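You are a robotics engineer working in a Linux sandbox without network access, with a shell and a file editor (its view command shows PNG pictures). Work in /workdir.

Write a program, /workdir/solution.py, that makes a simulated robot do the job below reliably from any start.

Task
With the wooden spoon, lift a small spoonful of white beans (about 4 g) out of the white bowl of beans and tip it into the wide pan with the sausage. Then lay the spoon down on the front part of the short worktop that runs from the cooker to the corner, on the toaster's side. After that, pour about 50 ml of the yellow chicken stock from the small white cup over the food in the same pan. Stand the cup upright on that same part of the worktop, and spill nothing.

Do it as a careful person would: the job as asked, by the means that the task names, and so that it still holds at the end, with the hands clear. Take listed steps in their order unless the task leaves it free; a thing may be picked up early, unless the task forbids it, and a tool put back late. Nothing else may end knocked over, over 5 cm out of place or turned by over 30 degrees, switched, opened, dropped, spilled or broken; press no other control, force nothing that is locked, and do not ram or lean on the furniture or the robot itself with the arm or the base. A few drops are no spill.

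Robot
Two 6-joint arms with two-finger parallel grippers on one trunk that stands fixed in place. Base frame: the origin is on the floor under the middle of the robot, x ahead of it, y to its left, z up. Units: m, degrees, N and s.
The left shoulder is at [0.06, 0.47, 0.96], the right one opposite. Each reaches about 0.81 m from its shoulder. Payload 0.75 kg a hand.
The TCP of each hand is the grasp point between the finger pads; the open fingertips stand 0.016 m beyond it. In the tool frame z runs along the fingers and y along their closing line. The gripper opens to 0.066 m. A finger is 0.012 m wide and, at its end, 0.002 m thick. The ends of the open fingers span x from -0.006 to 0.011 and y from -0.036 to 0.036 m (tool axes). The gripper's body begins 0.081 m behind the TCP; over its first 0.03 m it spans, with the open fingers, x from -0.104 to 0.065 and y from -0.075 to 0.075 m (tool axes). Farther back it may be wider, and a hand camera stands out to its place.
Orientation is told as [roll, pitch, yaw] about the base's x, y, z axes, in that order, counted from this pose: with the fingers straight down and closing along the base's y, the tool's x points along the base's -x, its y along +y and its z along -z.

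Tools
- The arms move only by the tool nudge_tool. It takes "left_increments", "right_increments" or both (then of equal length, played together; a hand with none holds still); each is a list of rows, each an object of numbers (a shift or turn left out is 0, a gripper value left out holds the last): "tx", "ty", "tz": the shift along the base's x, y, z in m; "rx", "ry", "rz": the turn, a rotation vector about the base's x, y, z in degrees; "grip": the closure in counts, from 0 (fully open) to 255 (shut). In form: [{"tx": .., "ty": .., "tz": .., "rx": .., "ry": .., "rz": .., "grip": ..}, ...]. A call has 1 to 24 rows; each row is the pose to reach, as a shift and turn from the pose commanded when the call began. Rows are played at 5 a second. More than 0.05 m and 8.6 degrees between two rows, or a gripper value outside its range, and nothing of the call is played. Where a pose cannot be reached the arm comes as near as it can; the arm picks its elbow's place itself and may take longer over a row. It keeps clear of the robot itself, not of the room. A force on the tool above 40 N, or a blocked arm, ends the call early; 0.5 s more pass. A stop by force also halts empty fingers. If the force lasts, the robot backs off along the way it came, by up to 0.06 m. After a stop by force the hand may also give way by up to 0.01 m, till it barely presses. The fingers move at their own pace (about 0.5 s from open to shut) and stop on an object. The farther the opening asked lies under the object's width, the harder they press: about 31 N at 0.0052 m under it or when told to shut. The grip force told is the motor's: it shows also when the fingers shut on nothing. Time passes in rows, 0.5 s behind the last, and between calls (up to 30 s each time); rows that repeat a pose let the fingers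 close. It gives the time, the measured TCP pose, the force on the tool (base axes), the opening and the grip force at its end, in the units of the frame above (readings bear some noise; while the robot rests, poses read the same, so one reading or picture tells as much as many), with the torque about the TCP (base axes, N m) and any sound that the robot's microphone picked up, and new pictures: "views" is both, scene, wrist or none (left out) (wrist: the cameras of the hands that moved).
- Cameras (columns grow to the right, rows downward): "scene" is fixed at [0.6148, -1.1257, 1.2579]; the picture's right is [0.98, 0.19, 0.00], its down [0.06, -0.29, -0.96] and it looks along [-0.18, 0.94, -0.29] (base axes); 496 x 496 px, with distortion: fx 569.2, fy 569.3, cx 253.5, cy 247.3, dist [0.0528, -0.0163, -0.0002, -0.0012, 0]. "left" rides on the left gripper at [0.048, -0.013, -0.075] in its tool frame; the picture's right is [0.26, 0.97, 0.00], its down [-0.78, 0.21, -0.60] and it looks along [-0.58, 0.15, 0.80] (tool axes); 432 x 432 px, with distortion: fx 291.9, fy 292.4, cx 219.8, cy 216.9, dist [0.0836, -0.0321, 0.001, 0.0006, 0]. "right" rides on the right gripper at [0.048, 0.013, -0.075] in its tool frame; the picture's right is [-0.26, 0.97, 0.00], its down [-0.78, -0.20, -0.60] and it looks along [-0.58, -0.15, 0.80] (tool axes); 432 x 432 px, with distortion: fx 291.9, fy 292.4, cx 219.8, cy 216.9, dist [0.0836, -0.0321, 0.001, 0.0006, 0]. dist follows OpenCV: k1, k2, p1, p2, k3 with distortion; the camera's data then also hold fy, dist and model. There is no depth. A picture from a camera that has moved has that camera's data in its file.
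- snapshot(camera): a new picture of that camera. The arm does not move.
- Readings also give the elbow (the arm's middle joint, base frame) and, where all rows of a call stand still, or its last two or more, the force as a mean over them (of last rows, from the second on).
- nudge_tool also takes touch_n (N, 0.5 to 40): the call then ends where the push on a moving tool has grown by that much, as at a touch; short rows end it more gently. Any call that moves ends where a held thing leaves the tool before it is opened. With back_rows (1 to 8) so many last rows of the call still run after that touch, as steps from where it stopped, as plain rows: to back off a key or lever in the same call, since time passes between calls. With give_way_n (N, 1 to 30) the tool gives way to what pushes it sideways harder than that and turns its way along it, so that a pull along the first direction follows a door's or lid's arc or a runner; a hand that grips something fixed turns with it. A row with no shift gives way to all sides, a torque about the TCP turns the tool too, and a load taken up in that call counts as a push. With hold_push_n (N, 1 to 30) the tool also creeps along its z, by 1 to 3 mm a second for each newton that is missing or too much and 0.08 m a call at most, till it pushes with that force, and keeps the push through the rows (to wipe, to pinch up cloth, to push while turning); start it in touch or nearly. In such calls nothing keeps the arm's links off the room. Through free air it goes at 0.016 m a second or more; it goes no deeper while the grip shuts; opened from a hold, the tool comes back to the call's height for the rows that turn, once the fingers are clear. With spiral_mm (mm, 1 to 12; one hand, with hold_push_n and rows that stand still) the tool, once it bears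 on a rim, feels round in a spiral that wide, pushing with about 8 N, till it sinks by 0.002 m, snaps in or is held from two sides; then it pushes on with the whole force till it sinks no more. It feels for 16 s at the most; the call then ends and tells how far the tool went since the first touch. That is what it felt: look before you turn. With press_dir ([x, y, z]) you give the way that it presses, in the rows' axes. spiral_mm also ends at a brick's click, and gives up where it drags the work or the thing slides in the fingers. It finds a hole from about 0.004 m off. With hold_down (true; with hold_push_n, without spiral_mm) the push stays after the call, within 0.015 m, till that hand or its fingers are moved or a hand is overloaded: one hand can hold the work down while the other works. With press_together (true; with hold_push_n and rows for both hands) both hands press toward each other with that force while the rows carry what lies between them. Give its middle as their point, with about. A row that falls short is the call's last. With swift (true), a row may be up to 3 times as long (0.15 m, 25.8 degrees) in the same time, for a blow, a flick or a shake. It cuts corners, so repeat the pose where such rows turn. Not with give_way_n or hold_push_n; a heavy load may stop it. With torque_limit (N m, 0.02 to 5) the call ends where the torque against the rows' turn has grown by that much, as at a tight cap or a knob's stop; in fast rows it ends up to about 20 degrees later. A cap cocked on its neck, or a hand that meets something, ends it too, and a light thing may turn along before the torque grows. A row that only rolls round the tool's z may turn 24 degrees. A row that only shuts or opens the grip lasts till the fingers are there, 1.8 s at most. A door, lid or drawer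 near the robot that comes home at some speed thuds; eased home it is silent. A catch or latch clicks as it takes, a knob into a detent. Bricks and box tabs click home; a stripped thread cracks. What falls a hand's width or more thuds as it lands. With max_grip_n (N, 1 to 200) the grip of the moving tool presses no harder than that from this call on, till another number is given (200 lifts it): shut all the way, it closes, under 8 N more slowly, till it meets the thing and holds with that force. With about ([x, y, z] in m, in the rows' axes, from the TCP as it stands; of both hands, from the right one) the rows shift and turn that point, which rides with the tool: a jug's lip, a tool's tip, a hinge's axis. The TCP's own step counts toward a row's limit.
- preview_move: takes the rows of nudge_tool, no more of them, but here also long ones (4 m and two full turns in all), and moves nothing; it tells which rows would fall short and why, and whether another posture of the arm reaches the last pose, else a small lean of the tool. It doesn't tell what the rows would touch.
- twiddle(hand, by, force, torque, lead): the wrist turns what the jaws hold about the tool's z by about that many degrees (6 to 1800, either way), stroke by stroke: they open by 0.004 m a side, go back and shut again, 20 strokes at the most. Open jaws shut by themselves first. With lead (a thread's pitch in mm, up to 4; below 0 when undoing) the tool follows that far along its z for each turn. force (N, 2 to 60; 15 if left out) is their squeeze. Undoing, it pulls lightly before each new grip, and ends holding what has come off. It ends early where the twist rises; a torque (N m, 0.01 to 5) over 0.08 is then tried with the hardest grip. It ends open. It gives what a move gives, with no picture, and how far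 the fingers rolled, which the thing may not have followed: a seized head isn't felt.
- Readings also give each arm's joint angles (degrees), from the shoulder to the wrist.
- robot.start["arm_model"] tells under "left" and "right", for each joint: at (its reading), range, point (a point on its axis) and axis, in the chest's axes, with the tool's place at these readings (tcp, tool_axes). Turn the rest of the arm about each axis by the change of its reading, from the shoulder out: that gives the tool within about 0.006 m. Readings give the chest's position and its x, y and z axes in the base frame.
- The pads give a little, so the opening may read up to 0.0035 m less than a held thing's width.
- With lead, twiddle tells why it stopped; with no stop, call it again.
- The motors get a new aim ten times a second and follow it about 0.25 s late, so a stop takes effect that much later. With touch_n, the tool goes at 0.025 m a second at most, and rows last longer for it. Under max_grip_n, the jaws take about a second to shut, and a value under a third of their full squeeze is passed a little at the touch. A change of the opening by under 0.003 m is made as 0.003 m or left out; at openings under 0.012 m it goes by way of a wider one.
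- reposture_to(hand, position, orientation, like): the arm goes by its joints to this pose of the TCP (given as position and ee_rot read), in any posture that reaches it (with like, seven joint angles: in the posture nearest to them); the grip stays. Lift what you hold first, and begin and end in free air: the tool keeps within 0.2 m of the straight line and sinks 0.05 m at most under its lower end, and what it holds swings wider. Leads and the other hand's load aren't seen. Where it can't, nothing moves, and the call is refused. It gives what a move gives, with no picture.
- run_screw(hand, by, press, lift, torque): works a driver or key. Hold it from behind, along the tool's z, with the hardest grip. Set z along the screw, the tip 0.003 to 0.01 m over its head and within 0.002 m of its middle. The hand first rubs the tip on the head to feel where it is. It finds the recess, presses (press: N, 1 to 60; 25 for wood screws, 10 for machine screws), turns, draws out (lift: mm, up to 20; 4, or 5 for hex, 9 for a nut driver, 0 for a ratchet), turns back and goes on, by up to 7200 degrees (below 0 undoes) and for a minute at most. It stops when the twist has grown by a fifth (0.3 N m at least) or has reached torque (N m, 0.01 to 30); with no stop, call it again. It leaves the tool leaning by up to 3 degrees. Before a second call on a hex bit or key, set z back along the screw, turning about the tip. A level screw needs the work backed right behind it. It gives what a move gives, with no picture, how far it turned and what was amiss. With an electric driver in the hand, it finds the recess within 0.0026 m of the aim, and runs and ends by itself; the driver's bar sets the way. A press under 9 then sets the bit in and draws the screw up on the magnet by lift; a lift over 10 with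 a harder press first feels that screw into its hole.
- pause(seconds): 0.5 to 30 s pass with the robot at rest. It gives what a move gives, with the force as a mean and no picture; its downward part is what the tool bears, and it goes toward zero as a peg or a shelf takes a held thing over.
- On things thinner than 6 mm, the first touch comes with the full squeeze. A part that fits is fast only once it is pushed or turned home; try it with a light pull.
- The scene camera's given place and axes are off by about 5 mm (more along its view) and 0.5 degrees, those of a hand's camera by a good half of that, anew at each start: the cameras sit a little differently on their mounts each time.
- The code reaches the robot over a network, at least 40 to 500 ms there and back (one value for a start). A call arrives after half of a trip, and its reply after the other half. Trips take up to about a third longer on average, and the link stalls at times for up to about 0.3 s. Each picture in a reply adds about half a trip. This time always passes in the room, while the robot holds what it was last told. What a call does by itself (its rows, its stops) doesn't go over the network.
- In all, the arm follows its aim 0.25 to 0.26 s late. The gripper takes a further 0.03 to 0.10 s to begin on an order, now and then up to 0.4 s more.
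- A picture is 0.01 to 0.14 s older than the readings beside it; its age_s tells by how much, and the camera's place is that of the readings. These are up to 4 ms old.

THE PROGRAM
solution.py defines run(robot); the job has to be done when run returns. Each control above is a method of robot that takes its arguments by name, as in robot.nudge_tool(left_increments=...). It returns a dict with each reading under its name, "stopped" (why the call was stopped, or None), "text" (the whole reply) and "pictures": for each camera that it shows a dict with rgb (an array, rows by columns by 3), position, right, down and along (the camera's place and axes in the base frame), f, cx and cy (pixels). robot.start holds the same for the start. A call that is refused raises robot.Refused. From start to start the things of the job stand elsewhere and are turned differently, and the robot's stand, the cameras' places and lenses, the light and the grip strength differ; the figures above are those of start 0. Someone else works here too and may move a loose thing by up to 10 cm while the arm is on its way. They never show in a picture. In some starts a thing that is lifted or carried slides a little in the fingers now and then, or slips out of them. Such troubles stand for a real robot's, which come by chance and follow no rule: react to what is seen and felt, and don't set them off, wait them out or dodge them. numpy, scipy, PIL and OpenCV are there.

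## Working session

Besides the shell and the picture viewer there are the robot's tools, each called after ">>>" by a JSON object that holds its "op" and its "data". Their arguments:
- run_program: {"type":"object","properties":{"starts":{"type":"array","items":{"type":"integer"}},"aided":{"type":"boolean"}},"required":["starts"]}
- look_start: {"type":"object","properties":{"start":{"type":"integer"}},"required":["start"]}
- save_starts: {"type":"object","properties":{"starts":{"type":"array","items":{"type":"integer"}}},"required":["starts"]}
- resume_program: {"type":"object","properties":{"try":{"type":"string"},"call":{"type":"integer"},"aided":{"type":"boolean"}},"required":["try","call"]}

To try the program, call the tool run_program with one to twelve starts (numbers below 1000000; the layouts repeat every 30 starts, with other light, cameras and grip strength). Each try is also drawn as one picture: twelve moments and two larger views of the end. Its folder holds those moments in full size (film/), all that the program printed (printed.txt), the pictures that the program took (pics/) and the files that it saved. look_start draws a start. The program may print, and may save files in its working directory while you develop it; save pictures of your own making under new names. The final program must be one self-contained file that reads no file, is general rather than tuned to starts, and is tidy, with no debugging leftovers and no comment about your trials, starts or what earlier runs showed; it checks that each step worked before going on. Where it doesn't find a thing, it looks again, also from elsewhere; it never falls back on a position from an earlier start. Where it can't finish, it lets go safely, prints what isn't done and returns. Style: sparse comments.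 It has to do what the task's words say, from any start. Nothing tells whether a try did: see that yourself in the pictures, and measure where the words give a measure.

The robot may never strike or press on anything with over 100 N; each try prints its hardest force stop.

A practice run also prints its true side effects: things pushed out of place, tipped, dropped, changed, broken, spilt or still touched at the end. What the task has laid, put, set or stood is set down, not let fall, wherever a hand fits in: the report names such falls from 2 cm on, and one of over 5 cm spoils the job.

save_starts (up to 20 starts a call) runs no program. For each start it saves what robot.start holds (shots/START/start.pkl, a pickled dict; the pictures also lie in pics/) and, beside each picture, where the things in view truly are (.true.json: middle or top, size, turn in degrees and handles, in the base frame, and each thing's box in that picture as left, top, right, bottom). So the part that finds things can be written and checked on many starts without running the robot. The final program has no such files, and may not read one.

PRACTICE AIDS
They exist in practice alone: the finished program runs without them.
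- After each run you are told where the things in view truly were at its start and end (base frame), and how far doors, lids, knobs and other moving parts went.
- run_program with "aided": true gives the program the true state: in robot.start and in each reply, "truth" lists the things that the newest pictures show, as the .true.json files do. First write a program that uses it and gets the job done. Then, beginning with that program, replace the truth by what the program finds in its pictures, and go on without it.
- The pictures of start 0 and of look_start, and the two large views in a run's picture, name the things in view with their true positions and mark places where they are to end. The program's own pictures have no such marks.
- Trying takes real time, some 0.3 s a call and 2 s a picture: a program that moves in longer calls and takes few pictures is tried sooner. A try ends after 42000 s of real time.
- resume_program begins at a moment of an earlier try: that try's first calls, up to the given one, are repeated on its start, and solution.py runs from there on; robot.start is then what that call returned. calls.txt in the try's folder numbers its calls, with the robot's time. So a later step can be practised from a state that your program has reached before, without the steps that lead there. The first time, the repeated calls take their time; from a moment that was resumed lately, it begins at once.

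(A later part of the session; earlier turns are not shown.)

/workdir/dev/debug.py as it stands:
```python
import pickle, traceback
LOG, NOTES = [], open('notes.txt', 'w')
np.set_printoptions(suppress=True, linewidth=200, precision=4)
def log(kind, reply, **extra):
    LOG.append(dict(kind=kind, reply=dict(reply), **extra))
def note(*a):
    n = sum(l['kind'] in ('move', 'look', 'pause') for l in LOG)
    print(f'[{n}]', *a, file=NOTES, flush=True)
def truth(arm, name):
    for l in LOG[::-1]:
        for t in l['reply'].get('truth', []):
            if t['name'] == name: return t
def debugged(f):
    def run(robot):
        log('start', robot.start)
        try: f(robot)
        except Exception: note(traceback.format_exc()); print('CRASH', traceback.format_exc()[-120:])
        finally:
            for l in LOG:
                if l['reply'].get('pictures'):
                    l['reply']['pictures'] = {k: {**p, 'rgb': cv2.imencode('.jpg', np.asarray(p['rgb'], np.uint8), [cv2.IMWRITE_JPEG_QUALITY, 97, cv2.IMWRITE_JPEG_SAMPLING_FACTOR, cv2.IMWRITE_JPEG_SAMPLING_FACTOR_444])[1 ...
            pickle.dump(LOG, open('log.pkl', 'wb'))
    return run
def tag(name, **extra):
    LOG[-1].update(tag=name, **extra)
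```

View /workdir/view/a.png

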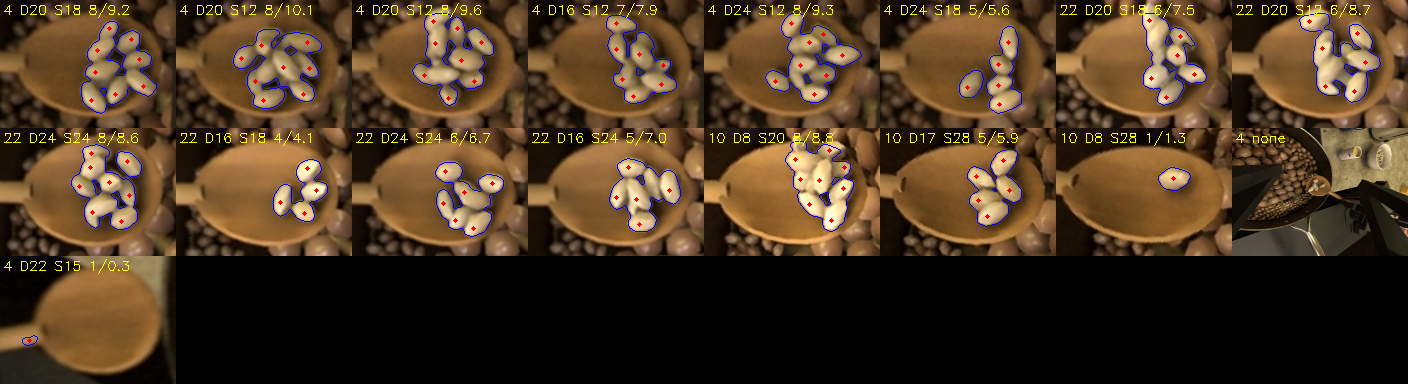

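```bash
cd /workdir && wc -l src/*.py dev/*.py tools/*.py && cat build.sh && cat src/10_core.py src/30_arm.py src/40_job.py
```

```text
   368 src/10_core.py
   132 src/20_find.py
    58 src/22_held.py
    38 src/23_count.py
    74 src/24_cup.py
    60 src/26_room.py
   139 src/30_arm.py
    86 src/40_job.py
   214 src/50_beans.py
   195 src/60_stock.py
    50 dev/base0.py
    11 dev/common.py
    25 dev/debug.py
    12 dev/e1.py
    23 dev/e10.py
    15 dev/e2.py
    33 dev/e3.py
    31 dev/e4.py
    46 dev/e5.py
    59 dev/e6.py
    49 dev/e7.py
     7 dev/e8.py
     5 dev/e9.py
    28 dev/kin.py
    11 dev/r1.py
     2 dev/r2.py
    14 tools/cnt.py
    21 tools/dev.py
    83 tools/dry.py
     1 tools/dry_stubs.py
    70 tools/gt.py
    14 tools/layouts.py
    17 tools/montage.py
    10 tools/moved.py
    10 tools/seats.py
  2011 total
#!/bin/bash
# build.sh [experiment.py] -> solution.py with debug hooks;  build.sh final -> stripped
cd /workdir
if [ "$1" = final ]; then cat src/*.py | grep -v '#D$' > solution.py
else { cat src/*.py; cat dev/debug.py; [ -n "$1" ] && cat "$@"; echo 'run = debugged(run)'; } > solution.py; fi
python3 -m py_compile solution.py
"""Spoon beans into the pan, pour stock over them, and put spoon and cup back on the worktop.

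The right arm does the job. It first calibrates its joints on the worktop's speckle, so that
everything after is measured by the hand camera and planned in one consistent frame.
"""
from itertools import product

import cv2
import numpy as np
from scipy.ndimage import map_coordinates
from scipy.optimize import brentq, least_squares
from scipy.spatial.transform import Rotation

X, Y, Z = np.eye(3)
DOWN = np.diag([-1.0, 1.0, -1.0])

SHOULDER = {'right': np.array([0.06, -0.47, 0.96]), 'left': np.array([0.06, 0.47, 0.96])}
UPPER_ARM, CRANK, FOREARM, HAND = 0.3059, 11.31, 0.3, 0.2
# Narrower than the joints' ranges: a stretched elbow reads false forces and a straight wrist flips.
JOINT_LOW = np.array([-172, -100, 48, -120, 16, -168.0])
JOINT_HIGH = np.array([172, 68, 170, 120, 122, 168.0])

TOP = 0.914


class Trouble(Exception):
    """A step did not work."""


class Lost(Trouble):
    """The held thing left the fingers."""


def unit(v):
    v = np.asarray(v, float)
    return v / np.linalg.norm(v, axis=-1, keepdims=True)


def spin(rotvec):
    return cv2.Rodrigues(np.radians(np.asarray(rotvec, float)))[0]


def turn(axis, degrees):
    return spin(degrees * np.asarray(axis))


def rotvec(R):
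    return Rotation.from_matrix(R).as_rotvec(degrees=True)


def level(heading):
    return np.array([np.cos(np.radians(heading)), np.sin(np.radians(heading)), 0.0])


def bearing(v):
    return np.degrees(np.arctan2(v[1], v[0]))


def apart(a, b):
    return np.linalg.norm((a - b)[..., :2], axis=-1)


def at_height(p, z):
    return np.array([p[0], p[1], z])


def aim(heading, lean=0.0, roll=0.0):
    """Tool axes with the camera facing the heading and the fingers leaning that way."""
    return turn(Z, heading) @ turn(X, roll) @ turn(Y, -lean) @ DOWN


def ring(centre, radius, n=72, axes=np.eye(3), ahead=0.0):
    t = np.arange(n) * 2 * np.pi / n + ahead
    return centre + radius * (np.outer(np.cos(t), axes[:, 0]) + np.outer(np.sin(t), axes[:, 1]))


# ---------------------------------------------------------------- kinematics

def forward(side, q):
    upper = turn(Z, q[0]) @ turn(Y, q[1])
    fore = upper @ turn(Y, q[2])
    R = fore @ Rotation.from_euler('ZYZ', q[3:], degrees=True).as_matrix()
    return SHOULDER[side] + upper @ turn(Y, CRANK) @ Z * UPPER_ARM + fore @ Z * FOREARM + R @ Z * HAND, R


def inverse(side, p, R):
    w = p - R[:, 2] * HAND - SHOULDER[side]
    c = np.clip((w @ w - UPPER_ARM ** 2 - FOREARM ** 2) / (2 * UPPER_ARM * FOREARM), -1, 1)
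    bend = np.arccos(c)
    rise = np.arctan2(np.hypot(w[0], w[1]), w[2]) - np.arctan2(FOREARM * np.sin(bend), UPPER_ARM + FOREARM * c)
    q = [bearing(w), np.degrees(rise) - CRANK, np.degrees(bend) + CRANK]
    M = (turn(Z, q[0]) @ turn(Y, q[1] + q[2])).T @ R
    return np.r_[q, np.degrees([np.arctan2(M[1, 2], M[0, 2]), np.arccos(np.clip(M[2, 2], -1, 1)),
                                np.arctan2(M[2, 1], -M[2, 0])])]


class Model:
    """How the hand and its camera truly lie against the motors' readings."""

    # joints 2 to 6 (degrees), camera tilt (degrees), tool shift and height of the stand (m)
    SPREAD = np.array([0.6, 0.8, 3.0, 1.2, 3.0, 0.3, 0.3, 0.004, 0.003, 0.005, 0.008])

    def __init__(self, side, x=np.zeros(11), camera_shift=np.zeros(3)):
        self.side, self.x, self.camera_shift = side, x, camera_shift
        self.offsets, self.camera_tilt = np.r_[0, x[:5]], spin([x[5], x[6], 0])
        self.tool_shift, self.lift = x[7:10], x[10] * Z

    def true(self, p, R):
        p, R = forward(self.side, inverse(self.side, p, R) + self.offsets)
        return p + R @ self.tool_shift + self.lift, R

    def joints(self, p, R):
        return inverse(self.side, p - R @ self.tool_shift - self.lift, R) - self.offsets

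    def reaches(self, *poses, spare=2.0):
        joints = (self.joints(*pose) for pose in poses)
        return all((q > JOINT_LOW + spare).all() and (q < JOINT_HIGH - spare).all() for q in joints)


def read_pose(reply, side):
    R = Rotation.from_euler('xyz', reply[side + '_ee_rot'], degrees=True).as_matrix() @ DOWN
    return np.array(reply[side + '_position'], float), R


# ---------------------------------------------------------------- pictures

class Picture:
    """A picture of a hand's camera, placed in the room by the model."""

    def __init__(self, reply, model):
        self.lens = lens = reply['pictures'][model.side]
        self.rgb = np.asarray(lens['rgb'], np.float32)
        self.read = p, R = read_pose(reply, model.side)
        self.width = reply[model.side + '_width']
        axes = Rotation.from_matrix(np.array([lens['right'], lens['down'], lens['along']]).T).as_matrix()
        self.mount = R.T @ (np.asarray(lens['position']) - p), R.T @ axes
        self.place(model)

    def place(self, model, slip=np.zeros(6)):
        p, R = model.true(*self.read)
        self.hand = p, R = p + slip[:3], spin(slip[3:]) @ R
        self.eye = p + R @ (self.mount[0] + model.camera_shift)
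        self.axes = R @ model.camera_tilt @ self.mount[1]

    def from_tool(self, points):
        return self.hand[0] + np.asarray(points) @ self.hand[1].T

    def to_tool(self, points):
        return (np.asarray(points) - self.hand[0]) @ self.hand[1]

    def project(self, points):
        v = (np.asarray(points) - self.eye) @ self.axes
        depth = np.maximum(v[..., 2], 1e-4)
        x, y = v[..., 0] / depth, v[..., 1] / depth
        k1, k2, p1, p2 = self.lens['dist'][:4]
        r2 = np.minimum(x * x + y * y, 2.0)
        g = 1 + k1 * r2 + k2 * r2 * r2
        u = self.lens['f'] * (x * g + 2 * p1 * x * y + p2 * (r2 + 2 * x * x)) + self.lens['cx']
        w = self.lens['fy'] * (y * g + p1 * (r2 + 2 * y * y) + 2 * p2 * x * y) + self.lens['cy']
        return np.clip(np.stack([u, w], -1), -5000, 5000)

    def rays(self, pixels):
        lens = self.lens
        K = np.array([[lens['f'], 0, lens['cx']], [0, lens['fy'], lens['cy']], [0, 0, 1.0]])
        xy = cv2.undistortPoints(np.asarray(pixels, float).reshape(-1, 1, 2), K, np.asarray(lens['dist'], float))
        return np.c_[xy[:, 0], np.ones(len(xy))] @ self.axes.T

    def on_plane(self, pixels, z):
        rays = self.rays(pixels)
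        return self.eye + rays * ((z - self.eye[2]) / np.minimum(rays[:, 2], -1e-3))[:, None]

    def sample(self, image, points):
        return cv2.remap(np.asarray(image, np.float32), self.project(points).astype(np.float32), None, cv2.INTER_LINEAR)

    def colours(self, tint, blur=0.8):
        """Brightness, redness and yellowness, the last two as log ratios against the worktop's tint."""
        r, g, b = np.moveaxis(cv2.GaussianBlur(self.rgb, (0, 0), blur) + 6, 2, 0)
        return (r + g + b) / 3 - 6, np.log(r / g) - tint[0], np.log(g / b) - tint[1]

    def tint(self):
        light, red, yellow = self.colours((0, 0))
        bright = light > 0.6 * np.percentile(light, 95)
        return np.array([np.median(red[bright]), np.median(yellow[bright])])


class Grid:
    """A level raster over the room; rows run along y and columns along x."""

    def __init__(self, x0, x1, y0, y1, step):
        self.origin, self.step = np.array([x0, y0]), step
        self.xy = np.stack(np.meshgrid(np.arange(x0, x1, step), np.arange(y0, y1, step)), -1)

    def points(self, z):
        return np.dstack([self.xy, np.full(self.xy.shape[:2], z)])

    def place(self, cells, z):
        xy = self.origin + self.step * np.asarray(cells, float)
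        return np.concatenate([xy, np.full(xy.shape[:-1] + (1,), z)], -1)


def shrink(mask, n):
    return cv2.erode(mask.astype(np.uint8), cv2.getStructuringElement(cv2.MORPH_ELLIPSE, (n, n))) > 0


def grow(mask, n):
    return cv2.dilate(mask.astype(np.uint8), cv2.getStructuringElement(cv2.MORPH_ELLIPSE, (n, n))) > 0


def blobs(mask, least):
    """Masks of the connected parts with at least so many cells, the largest first."""
    n, labels, stats, _ = cv2.connectedComponentsWithStats(mask.astype(np.uint8))
    order = sorted(range(1, n), key=lambda i: -stats[i, cv2.CC_STAT_AREA])
    return [labels == i for i in order if stats[i, cv2.CC_STAT_AREA] >= least]


def cells(mask):
    return np.argwhere(mask)[:, ::-1].astype(float)


def contrast(image, on, ahead, reach):
    """For rows of outline pixels: by how much the image is higher on the left of their way."""
    way = unit(ahead - on + 1e-9)
    inward = reach * np.stack([way[..., 1], -way[..., 0]], -1)
    left, right = (cv2.remap(image, (on + side * inward).astype(np.float32), None, cv2.INTER_LINEAR,
                             borderValue=np.nan) for side in (1, -1))
    return np.nan_to_num(left - right)


def lattice(middle, spans, counts):
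    return middle + np.stack(np.meshgrid(*map(np.linspace, np.negative(spans), spans, counts)), -1).reshape(-1, len(spans))


def fit_outline(image, outline, x, spread, reaches, least, usable=None, signed=True):
    """Adjust x till outline(x) lies on the image's edges.

    outline(x) gives pixels on the edge and pixels a little farther along it, with the higher values on the
    left of that way. Returns x and, for each point, whether an edge of at least that slope was met there.
    """
    start = x = np.asarray(x, float)
    for reach in reaches:
        on, ahead = outline(x)
        way = unit(ahead - on + 1e-9)
        normal = np.stack([way[:, 1], -way[:, 0]], 1)
        steps = np.arange(-reach, reach + 0.01, 0.25)
        probes = on[:, None] + steps[:, None] * normal[:, None]
        slope = 4 * np.gradient(map_coordinates(image, [probes[..., 1], probes[..., 0]], order=1, cval=np.nan), axis=1)
        slope = cv2.GaussianBlur(np.nan_to_num(slope), (7, 1), 1.5)
        slope = slope if signed else np.abs(slope)
        best = (slope * (1 - 0.4 * (steps / reach) ** 2)).argmax(1)
        found = on + steps[best, None] * normal
        good = (slope[np.arange(len(on)), best] > least) & (best > 0) & (best < len(steps) - 1)
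        if usable is not None:
            good &= map_coordinates(usable.astype(np.uint8), [found[:, 1], found[:, 0]], order=0) > 0

        def misses(v):
            return ((outline(v)[0] - found) * normal).sum(1)

        x = least_squares(lambda v: np.r_[misses(v)[good], 0.5 * (v - start) / spread], x, x_scale=spread,
                          loss='soft_l1' if reach > 5 else 'cauchy', f_scale=max(0.5, reach / 8)).x
    return x, good & (np.abs(misses(x)) < 1.2)


# ---------------------------------------------------------------- calibration

WORKTOP = Grid(0.22, 0.78, -0.85, -0.05, 0.00125)
PATCH = 13


def stone(picture, tint):
    light, red, yellow = picture.colours(tint, 1.0)
    return shrink(grow((light > 45) & (np.abs(red) < 0.08) & (np.abs(yellow) < 0.12), 5), 9)


def speckle(picture, tint):
    """The worktop's texture as seen from straight above, and where it is visible."""
    points = WORKTOP.points(TOP)
    sight = points - picture.eye
    near = (sight ** 2).sum(2) / np.abs(sight[..., 2]) < 0.9
    seen = ((picture.sample(stone(picture, tint), points) > 0.99) & near).astype(np.float32)
    texture = picture.sample(np.log(picture.rgb.mean(2) + 6), points)
    texture -= cv2.GaussianBlur(texture * seen, (0, 0), 6) / (cv2.GaussianBlur(seen, (0, 0), 6) + 1e-6)
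    return cv2.GaussianBlur(texture * seen, (0, 0), 0.9) * seen, seen


def match_speckle(a, b, reach):
    """Cells of two speckle maps that show the same spot."""
    size, edge = 2 * PATCH + 1, PATCH + reach
    both = (cv2.blur(a[1], (size, size)) > 0.85) & (cv2.blur(b[1], (size, size)) > (0.85 if reach < 10 else 0.3))
    pairs = []
    for row in range(edge, both.shape[0] - edge, 11):
        for col in range(edge, both.shape[1] - edge, 11):
            if not both[row, col]:
                continue
            score = cv2.matchTemplate(b[0][row - edge:row + edge + 1, col - edge:col + edge + 1],
                                      a[0][row - PATCH:row + PATCH + 1, col - PATCH:col + PATCH + 1],
                                      cv2.TM_CCOEFF_NORMED)
            _, peak, _, (i, j) = cv2.minMaxLoc(score)
            if peak > 0.55 and 0 < i < 2 * reach and 0 < j < 2 * reach:
                fine = [0.5 * (lo - hi) / (lo - 2 * peak + hi - 1e-9) for lo, hi in
                        ((score[j, i - 1], score[j, i + 1]), (score[j - 1, i], score[j + 1, i]))]
                pairs.append((col, row, col + i - reach + fine[0], row + j - reach + fine[1]))
    pairs = np.array(pairs, float).reshape(-1, 4)
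    if len(pairs) < 14:
        return pairs[:0]
    _, agree = cv2.findHomography(pairs[:, :2], pairs[:, 2:], cv2.RANSAC, 1.5 if reach > 10 else 0.7)
    return pairs[agree[:, 0] > 0] if agree is not None and agree.sum() >= 14 else pairs[:0]


def calibrate_joints(pictures, tint, model):
    """Fit the model so that all pictures agree on the worktop; also tells how many pictures took part."""
    spread = np.r_[Model.SPREAD, np.tile([0.0004] * 3 + [0.08] * 3, len(pictures))]
    x = np.r_[model.x, np.zeros(6 * len(pictures))] / spread

    def place_all(v):
        placed = Model(model.side, (v * spread)[:11], model.camera_shift)
        for picture, slip in zip(pictures, (v * spread)[11:].reshape(-1, 6)):
            picture.place(placed, slip)
        return placed

    for reach in (36, 8, 4):
        place_all(x)
        maps = [speckle(picture, tint) for picture in pictures]
        links = []
        for i in range(len(pictures)):
            for j in range(max(0, i - 2) if reach > 10 else 0, i):
                pairs = match_speckle(maps[i], maps[j], reach)
                if len(pairs):
                    pairs = pairs[::len(pairs) // 40 + 1]
                    links.append([(k, (WORKTOP.place(c, TOP) - pictures[k].eye) @ pictures[k].axes)
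                                  for k, c in ((i, pairs[:, :2]), (j, pairs[:, 2:]))])
        if not links:
            return model, 0

        def spots(k, rays):
            rays = rays @ pictures[k].axes.T
            return pictures[k].eye[:2] + rays[:, :2] * (TOP - pictures[k].eye[2]) / rays[:, 2:]

        def misfit(v):
            place_all(v)
            gaps = np.concatenate([(spots(*a) - spots(*b)).ravel() for a, b in links]) / 0.0004
            return np.r_[gaps / (1 + gaps ** 2 / 4) ** 0.25, v]

        x = least_squares(misfit, x, max_nfev=12).x
    return place_all(x), len({k for link in links for k, _ in link})


def calibrate_fingers(pictures, model):
    """Find the camera's place against the open fingertips, which stay dark in every picture."""
    picture = pictures[-1]
    image = np.mean([np.minimum(p.rgb.mean(2), 100) for p in pictures], 0)
    image = cv2.GaussianBlur(image.astype(np.float32), (0, 0), 0.8)
    half = picture.width / 2 - 0.0005
    corners = np.array([[0.011, half + 0.0125, 0.005], [0.011, half, 0.016], [0.001, half, 0.016],
                        [-0.0048, half, -0.010]])
    t = np.linspace(0.15, 0.85, 10)[:, None]
    sides = [(a, b) for c in (corners[::-1], corners * [1, -1, 1]) for a, b in zip(c, c[1:])]
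    on, ahead = (np.vstack([a + (b - a) * (t + d) for a, b in sides]) for d in (0, 0.01))

    def outline(shift):
        return picture.project(picture.from_tool(on - shift)), picture.project(picture.from_tool(ahead - shift))

    shift, good = fit_outline(image, outline, np.zeros(3), np.full(3, 0.004), (22, 10, 4, 3), 3.0)
    note('fingers', np.round(shift * 1000, 1), good.mean())  #D
    if good.mean() < 0.5:
        return model
    x = model.x.copy()
    x[7:10] -= shift
    return Model(model.side, x, model.camera_shift + shift)


# ---------------------------------------------------------------- moving

OPEN, SHUT = 0, 255
FRICTION = np.array([0.15, 0.85, 0.45, 0.2, 0.2, 0.1])


def between(a, b, step=0.03, degrees=6.0):
    """Poses on the straight way from a to b, without a."""
    shift, w = b[0] - a[0], rotvec(b[1] @ a[1].T)
    n = int(np.ceil(max(1, np.linalg.norm(shift) / step, np.linalg.norm(w) / degrees)))
    return [(a[0] + shift * k / n, spin(w * k / n) @ a[1]) for k in range(1, n + 1)]


def raised(pose, by):
    return pose[0] + Z * by, pose[1]


def backed(pose, by):
    return pose[0] - pose[1][:, 2] * by, pose[1]


class Arm:
    """An arm, moved in true poses."""

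    def __init__(self, robot, side):
        self.robot, self.side, self.reply, self.model = robot, side, robot.start, Model(side)
        self.lead, self.trim = np.zeros(6), np.zeros(6)
        self.start_anew()

    def start_anew(self):
        self.order = self.read
        self.aimed = inverse(self.side, *self.order)

    @property
    def read(self):
        return read_pose(self.reply, self.side)

    @property
    def pose(self):
        return self.model.true(*self.read)

    @property
    def goal(self):
        return self.model.true(*forward(self.side, self.aimed))

    @property
    def width(self):
        return self.reply[self.side + '_width']

    def follow(self, poses, grip=None, free=True):
        """Play the poses as rows, leading the joints by their friction and sag."""
        if not self.model.reaches(*poses, spare=-4):
            raise Trouble('a pose is out of reach')
        orders, last = [], self.order
        for pose in poses:
            q = self.model.joints(*pose)
            self.lead = np.clip(self.lead + 2 * (q - self.aimed), -FRICTION, FRICTION)
            self.aimed = q
            orders += between(last, forward(self.side, q + self.lead + self.trim), 0.048, 8.4)
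            last = orders[-1]
        for first in range(0, len(orders), 24):
            part = orders[first:first + 24]
            rows = [dict(zip(('tx', 'ty', 'tz', 'rx', 'ry', 'rz'),
                             np.r_[p - self.order[0], rotvec(R @ self.order[1].T)].tolist())) for p, R in part]
            if grip is not None:
                rows[0]['grip'] = grip
            self.reply = self.robot.nudge_tool(**{self.side + '_increments': rows})
            self.order = part[-1]
            log('move', self.reply, side=self.side, aimed=self.aimed, order=self.order, x=self.model.x, shift=self.model.camera_shift)  #D
            stopped = self.reply['stopped'] or ('out of reach' in self.reply['text'] and 'the arm fell short')
            if stopped:
                note('stopped:', self.reply['stopped'], [s for s in self.reply['text'].split('\n') if 'reach' in s])  #D
                self.start_anew()
                raise (Lost if 'left the tool' in stopped else Trouble)(stopped)
        if free:
            self.trim = np.clip(self.trim + 0.7 * (self.aimed - inverse(self.side, *self.read)), -3, 3)
        note('   err', np.round((self.pose[0] - self.goal[0]) * 1000, 1), np.round(rotvec(self.pose[1] @ self.goal[1].T), 1), self.reply[self.side + '_wrist_force'], self.width)  #D

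    def go(self, *poses, step=0.03, degrees=6.0, **options):
        """Move through the poses in straight lines."""
        poses = [self.goal, *poses]
        self.follow([p for a, b in zip(poses, poses[1:]) for p in between(a, b, step, degrees)], **options)

    def swing(self, pose, **options):
        """Move to the pose joint by joint, well above everything."""
        start, end = self.aimed, self.model.joints(*pose)
        n = max(len(between(self.goal, pose, 0.036, 7.0)), int(np.abs(end - start).max() / 7))
        self.follow([self.model.true(*forward(self.side, q)) for q in np.linspace(start, end, n + 1)[1:]], **options)

    def carry(self, pose, clear=lambda pose: True):
        """Move a load smoothly round the shoulder to the pose, in as low a bow as leaves each pose clear."""
        start, base = self.goal, SHOULDER[self.side]
        a, b = (backed(end, HAND)[0] - base for end in (start, pose))
        sweep, reach = bearing(b) - bearing(a), max(np.linalg.norm(a), np.linalg.norm(b), 0.555)
        b, short = turn(Z, -sweep) @ b, rotvec(turn(Z, -sweep) @ pose[1] @ start[1].T)
        turns = [short, short - 360 * unit(short)] if np.linalg.norm(short) > 150 else [short]
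        for bow, tuck, lag, w in product(np.arange(0, 0.13, 0.02), (0, 0.04, 0.08, 0.12), (1, 0.5, 2), turns):
            span = apart(start[0], pose[0]) + abs(start[0] - pose[0])[2] + 2 * bow + tuck
            poses, n = [], int(max(span / 0.02, np.linalg.norm(w) / 4 * max(lag, 1 / lag)))
            for s in 0.5 - 0.5 * np.cos(np.linspace(0, np.pi, n + 4)[1:]):
                wrist = a + (b - a) * s + (Z * bow - level(bearing(a)) * tuck) * np.sin(np.pi * s)
                wrist[:2] *= min(1, np.sqrt(max(reach ** 2 - wrist[2] ** 2, 0.01)) / np.hypot(*wrist[:2]))
                R = turn(Z, sweep * s) @ spin(w * s ** lag) @ start[1]
                poses.append(backed((base + turn(Z, sweep * s) @ wrist, R), -HAND))
            if self.model.reaches(*poses, spare=-2) and all(map(clear, poses)):
                return self.follow(poses)
        raise Trouble('there is no free way to carry the load')

    def settle(self, within=0.001, tries=4):
        """Trim the order till the readings show the hand at its goal."""
        for _ in range(tries):
            (p, R), goal = self.pose, self.goal
            if np.linalg.norm(p - goal[0]) < within and np.linalg.norm(rotvec(R @ goal[1].T)) < 600 * within:
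                break
            self.follow([goal])

    def set_grip(self, counts):
        self.follow([self.goal] * 3, grip=counts, free=False)
        return self.width

    def sight(self, distance, ahead):
        """The point in the tool frame that the camera shows so far off, so far ahead of the fingers' way."""
        eye = np.array([0.05, 0.013 if self.side == 'right' else -0.013, -0.073])
        return eye + unit([-ahead, -7.7 * eye[1], 1]) * distance

    def gaze(self, target, heading, distance, lean=0, ahead=0.45):
        """The steepest pose in reach that shows the target, by default between the open fingertips."""
        for R in (aim(heading, lean + more) for more in range(0, 75, 3)):
            pose = target - R @ self.sight(distance, ahead), R
            if self.model.reaches(pose):
                return pose
        raise Trouble('no view of the place is in reach')

    def look(self):
        shot = self.robot.snapshot(camera=self.side)
        log('look', {**self.reply, **shot}, side=self.side, x=self.model.x, shift=self.model.camera_shift)  #D
        return Picture({**self.reply, 'pictures': shot['pictures']}, self.model)


# ---------------------------------------------------------------- the job

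SURVEY = [(np.array(p), aim(*angles)) for p, angles in (
    ((0.33, -0.36, 1.15), (0, -6)), ((0.33, -0.27, 1.10), (-40, 0)), ((0.36, -0.2, 1.10), (-70, 10)),
    ((0.38, -0.33, 1.12), (-30, -15)), ((0.28, -0.42, 1.07), (15, 10)), ((0.33, -0.55, 1.10), (65, 0, 10)),
    ((0.33, -0.2, 1.15), (45, -5)))]
PAN_VIEWS = [(np.array(p), aim(*angles)) for p, angles in (
    ((0.33, -0.08, 1.16), (45, 18)), ((0.40, -0.12, 1.18), (60, 20)), ((0.27, -0.02, 1.18), (20, 20)))]
FINDERS = {'spoon': find_spoon, 'bowl': find_bowl, 'cup': find_cup, 'pan': find_food}


def radial(p, side='right'):
    return bearing(p - SHOULDER[side])


def middle(found):
    return found[0] - found[1] * 0.06 if isinstance(found, tuple) else found


class Cook:
    """The two arms and what is known of the room."""

    def __init__(self, robot):
        self.robot, self.arm, self.helper = robot, Arm(robot, 'right'), Arm(robot, 'left')
        self.room = self.tint = None

    def survey(self):
        arm = self.arm
        pictures = [Picture(arm.reply, arm.model)]
        self.tint = pictures[0].tint()
        for shift in (0, 0.04):
            for p, R in SURVEY:
                arm.swing((p + X * shift, R))
                pictures.append(arm.look())
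                tag('survey')  #D
            model, linked = calibrate_joints(pictures, self.tint, calibrate_fingers(pictures, arm.model))
            edges = find_edges(pictures, self.tint)
            note('model', linked, model.x, edges)  #D
            if linked >= 6 and edges:
                break
        else:
            raise Trouble('the worktop was not recognised')
        arm.model, self.room = model, Room(*edges)
        for name in ('spoon', 'bowl', 'cup'):
            sightings = (FINDERS[name](picture, self.tint) for picture in pictures)
            setattr(self.room, name, next((found for found in sightings if found is not None), None))
        self.locate('pan')

    def views(self, name):
        """Poses from which to look for the thing, the likeliest first."""
        known = getattr(self.room, name)
        if name == 'pan':
            yield from PAN_VIEWS
        elif known is not None:
            heading = bearing(known[1]) if name == 'spoon' else radial(known)
            for aside, distance in ((0, 0.2), (-35, 0.23), (35, 0.23)):
                try:
                    yield self.arm.gaze(at_height(middle(known), 0.96), heading + aside, distance, -3)
                except Trouble:
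                    pass
        yield from SURVEY

    def locate(self, name):
        """Look for the thing; tells the picture that showed it."""
        for pose in self.views(name):
            self.arm.swing(pose, grip=OPEN)
            picture = self.arm.look()
            found = FINDERS[name](picture, self.tint)
            tag(name); note(name, found)  #D
            if found is not None:
                setattr(self.room, name, found)
                return picture
        raise Trouble(f'the {name} is not to be seen')

    def watch(self, name):
        """Look at the thing till two looks agree; tells the last picture."""
        last = None
        for _ in range(6):
            picture = self.locate(name)
            place = middle(getattr(self.room, name))
            if last is not None and apart(place, last) < 0.004:
                return picture
            last = place
        raise Trouble(f'the {name} does not stay in one place')
```

```bash
cd /workdir && cat src/50_beans.py
```

```text
class Beans:
    """Spooning from the bowl."""

    LEVER, CARRY, RIM = 0.11, 1.04, TOP + BOWL_HEIGHT
    TIP = head_rim(0.0)
    SHAPE = np.vstack([head_rim(np.radians(np.arange(0, 360, 30))), [0, 0, -0.008],
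                       box(np.linspace(HEAD_LENGTH / 2 - SPOON_LENGTH, -0.04, 18), (-0.005, 0.005), -0.005)])

    def __init__(self, cook):
        self.cook, self.arm, self.helper, self.room = cook, cook.arm, cook.helper, cook.room
        self.seat = self.seen_seat = self.level = None

    def holding(self, point, heading, pitch=0, roll=0, part=np.zeros(3), seat=None):
        """The hand's pose that puts this part of the spoon at the point."""
        at, axes = seat_pose(self.seat if seat is None else seat)
        R = turn(Z, heading) @ turn(Y, pitch) @ turn(X, roll)
        return point - R @ part - R @ axes.T @ at, R @ axes.T

    def points(self, pose):
        return placed(pose, np.vstack([hand_shape(0.012), placed(seat_pose(self.seat), self.SHAPE)]))

    def fits(self, poses, margin, skip=()):
        return (self.arm.model.reaches(*poses)
                and all(self.room.sunk(self.points(pose), margin, skip) <= 0 for pose in poses))

    def carry(self, pose):
        self.arm.carry(pose, lambda passed: self.room.sunk(self.points(passed), 0.01) <= 0)

    def take(self):
        """Pinch the handle on the worktop and lift the spoon."""
        arm, room = self.arm, self.room
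        self.seat = np.array([self.LEVER, 0, 0.010, 0, 0, 0])
        for _ in range(5):
            self.cook.watch('spoon')
            for height in (0.11, 0.05, 0.025):
                head, way = room.spoon
                grip = self.holding(at_height(head, TOP + 0.005), bearing(way))
                (arm.swing if height > 0.1 else arm.go)(raised(grip, height), grip=100)
                arm.settle(0.003, 1)
                room.spoon = find_spoon(arm.look(), self.cook.tint) or room.spoon
                tag('spoon'); note('spoon', height, room.spoon[0] - head)  #D
                if apart(room.spoon[0], head) > 0.01:
                    break
            else:
                grip = self.holding(at_height(room.spoon[0], TOP + 0.005), bearing(room.spoon[1]))
                arm.go(raised(grip, 0.008), step=0.012)
                arm.settle(0.0015, 2)
                arm.go(grip, step=0.004, free=False)
                if 0.006 < arm.set_grip(SHUT) < 0.014:
                    room.spoon = None
                    arm.go(raised(grip, self.CARRY - TOP), step=0.015)
                    self.check_seat(True)
                    return
                arm.set_grip(100)
            arm.go(raised(grip, 0.12))
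        raise Trouble('the spoon could not be gripped')

    def check_seat(self, anew=False):
        """Look how the spoon sits in the fingers; tells whether it has slid."""
        if self.arm.width < 0.001:
            raise Lost('the spoon left the fingers')
        picture = self.arm.look()
        seat, seen = fit_seat(picture, self.cook.tint, self.seat)
        tag('seat', seat=self.seat); note('seat', anew, seat, seen, self.arm.width); true_tip(self, picture, seat)  #D
        slid = seen > 0.4 and (anew or (np.abs(seat - self.seen_seat)[[0, 2, 3]] > [0.008, 0.003, 2]).any())
        if slid:
            self.seat = self.seen_seat = seat * [1, 0, 1, 1, 1, 0]
        elif anew:
            self.seen_seat = self.seat
        return slid

    def sight_bowl(self):
        """Look at the bowl past the spoon's handle till two looks agree."""
        arm, room = self.arm, self.room
        for distance in (0.18, 0.26):
            target = room.bowl + Z * BOWL_HEIGHT
            poses = [(target - R @ arm.sight(distance, 0.2), R) for lean in range(5, 50, 5) for R in (aim(75, lean), aim(60, lean), aim(45, lean), aim(90, lean))]
            self.carry(next(pose for pose in poses if self.fits([pose], 0.012)))
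            found = find_bowl(arm.look(), self.cook.tint)
            tag('bowl', bowl=room.bowl); note('bowl', distance, found, truth(arm, 'bean bowl')['centre'])  #D
            if found is not None:
                room.bowl = found

    def plan_rest(self, seat):
        """Where the spoon can lie across the bowl's rim: the middle of its head, and its heading."""
        bowl = self.room.bowl
        for margin in (0.02, 0.012, 0.006, 0.002):
            for heading, aside in product(sorted(range(-130, 141, 5), key=lambda h: abs(h - 65)), (0.005, 0.015, 0.03)):
                head = at_height(bowl + level(heading) * 0.12 + level(heading + 90) * aside * np.sign(heading), self.RIM + 0.007)
                poses = [self.holding(head + Z * h, heading, seat=s) for h in (0, 0.035) for s in (self.seat, seat)]
                if self.fits(poses[:1], margin, ['bowl']) and self.arm.model.reaches(*poses):
                    note('rest', margin, heading, aside)  #D
                    return head, heading
        raise Trouble('there is no room to rest the spoon on the bowl')

    def reseat(self, lean):
        """Rest the spoon across the bowl and take its handle deep between the fingers."""
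        arm = self.arm
        seat = np.array([self.LEVER, 0, -0.001, lean, 0, 0])
        head, heading = self.plan_rest(seat)
        self.carry(self.holding(head + Z * 0.035, heading))
        self.check_seat()
        arm.go(self.holding(head + Z * 0.008, heading), step=0.015)
        arm.settle(0.0015, 2)
        arm.go(self.holding(head, heading), step=0.004, free=False)
        arm.set_grip(200)
        self.seat = seat
        arm.go(self.holding(head - Z * 0.002, heading), step=0.006, degrees=4)
        arm.settle(0.0015, 2)
        arm.set_grip(SHUT)
        arm.go(self.holding(head + Z * 0.035, heading), step=0.012)
        self.check_seat(True)

    def dig(self, heading, keys):
        """Poses for the spoon's tip at so far past the bowl's middle, so high and so steep."""
        return [self.holding(at_height(self.room.bowl + level(heading) * u, z), heading, pitch, part=self.TIP)
                for u, z, pitch in keys]

    def stroke(self, depth):
        """The tip slides in along the spoon's own line, since a push from the side turns it in the fingers."""
        top, low = self.level, max(self.level - depth, TOP + 0.014)
        return ((-0.028, top + 0.014, 46), (-0.028 + (top - low) + 0.006, (top + 2 * low) / 3 + 0.003, 42), (0.02, low, 36), (0.04, low + 0.003, 31),
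                (0.042, top, 21), (0.04, top + 0.025, 10), (0.04, self.RIM + 0.02, 0))

    def plan_scoop(self):
        """The heading in which the hand has room for the stroke."""
        for margin in (0.02, 0.008):
            for heading in sorted(range(-120, 121, 5), key=lambda h: abs(h - 60)):
                if self.fits(self.dig(heading, (*self.stroke(0.03), (0.04, self.CARRY, 0))), margin, ['bowl']):
                    return heading
        raise Trouble('there is no room to spoon from the bowl')

    def scoop(self, heading, depth):
        arm = self.arm
        self.carry(*self.dig(heading, [(0.04, self.CARRY - 0.01, 0)]))
        arm.go(*self.dig(heading, self.stroke(depth)[:1]))
        if self.check_seat():
            arm.go(*self.dig(heading, self.stroke(depth)[:1]))
        arm.settle(0.0015, 2)
        arm.go(*self.dig(heading, self.stroke(depth)[1:]), step=0.005, degrees=2.5, free=False)
        self.check_seat()

    def shed(self, heading, pitch):
        """Dip and rock the spoon over the bowl, so that loose beans fall back."""
        spot = at_height(self.room.bowl - level(heading) * 0.005, self.RIM + 0.022)
        self.arm.go(*(self.holding(spot, heading, 5, roll) for roll in (12, -12, 0)), step=0.012, degrees=6)
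        self.arm.go(*self.dig(heading, [(0.02, self.RIM + 0.01, pitch / 2), (0.01, self.RIM - 0.006, pitch)]), step=0.01, degrees=3)
        self.cook.robot.pause(seconds=0.5)
        self.arm.go(*self.dig(heading, [(0.03, self.RIM + 0.02, 0), (0.04, self.CARRY, 0)]), step=0.012, degrees=5)

    def station(self):
        """The place over the pan, as near its middle as the level spoon gets, where the beans are counted."""
        out = radial(self.room.pan)
        for back in np.arange(0.02, 0.2, 0.01):
            spot = at_height(self.room.pan - level(out) * back, self.CARRY)
            if self.arm.model.reaches(self.holding(spot, out), spare=3):
                return spot
        raise Trouble('the pan is out of reach')

    def plan_tip(self, station):
        """Poses that turn the spoon over, low above the food."""
        pan, plans = self.room.pan, []
        out, shares = radial(pan), np.linspace(0.125, 1, 8)
        for aside, pitch, side in product((0, 20, 40), (0, 15, 30), (1, -1)):
            for back in np.arange(0, 0.111, 0.01):
                way = at_height(pan - level(out) * back, 0.97) - station
                poses = [self.holding(station + way * s, out - side * aside * s, pitch * s, side * 70 * s) for s in shares]
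                poses = [raised(pose, max(0, self.room.sunk(self.points(pose), 0.018))) for pose in poses]
                heads = np.array([placed(pose, seat_pose(self.seat)[0]) for pose in poses[3:]])
                if self.arm.model.reaches(*poses) and apart(heads, pan).max() < 0.125:
                    plans.append((heads[:, 2].mean() + 0.5 * apart(heads, pan).mean() + 0.0002 * aside, poses, (aside, pitch, side, back, heads[:, 2].mean())))
                    break
        if not plans:
            raise Trouble('the pan is out of reach')
        note('TIP', np.round(min(plans, key=lambda plan: plan[0])[2], 2).tolist())  #D
        return min(plans, key=lambda plan: plan[0])[1]

    def overlook(self, spot):
        """The left hand's pose for a view down on the spoon's head."""
        for lean in range(45, 75, 5):
            R = aim(radial(spot, 'left'), lean) @ turn(Z, 140)
            pose = at_height(spot, self.CARRY) - R @ self.helper.sight(0.25, 0.6), R
            if self.helper.model.reaches(pose):
                return pose
        raise Trouble('no view of the spoon is in reach')

    def lay(self):
        """Lay the spoon on a free spot of the worktop's front part."""
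        arm, room = self.arm, self.room
        self.check_seat()
        spots = Grid(room.front + 0.06, room.front + 0.23, room.side - 0.32, room.side - 0.19, 0.015).points(TOP + 0.008)
        spots = sorted(spots.reshape(-1, 3), key=lambda s: apart(s, np.array([room.front + 0.06, room.side - 0.28, 0])))
        for margin, heading, spot in product((0.025, 0.012), (90, 80, 100), spots):
            head = spot + level(heading) * (SPOON_LENGTH - HEAD_LENGTH) / 2
            pose = self.holding(head, heading)
            if (self.fits([pose, raised(pose, self.CARRY - TOP)], margin) and self.points(pose)[:, 0].min() > room.front - 0.03
                    and room.sunk(placed(pose, hand_shape(0.04)), margin / 2) <= 0):
                break
        else:
            raise Trouble('there is no room for the spoon on the worktop')
        self.carry(self.holding(at_height(head, self.CARRY), heading))
        arm.go(self.holding(head + Z * 0.04, heading), step=0.02)
        self.check_seat()
        pose = self.holding(head, heading)
        pose = raised(pose, TOP - placed(pose, hand_shape(0.01))[:, 2].min())
        arm.go(raised(pose, 0.008), step=0.012)
        arm.settle(0.0015, 2)
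        arm.go(pose, step=0.004, free=False)
        for counts in (225, 210, 195, 100):
            arm.follow([pose], grip=counts, free=False)
        self.seat, room.spoon = None, (at_height(head, TOP + HEAD_HEIGHT), level(heading))
        arm.go(raised(pose, 0.12), step=0.02)
```

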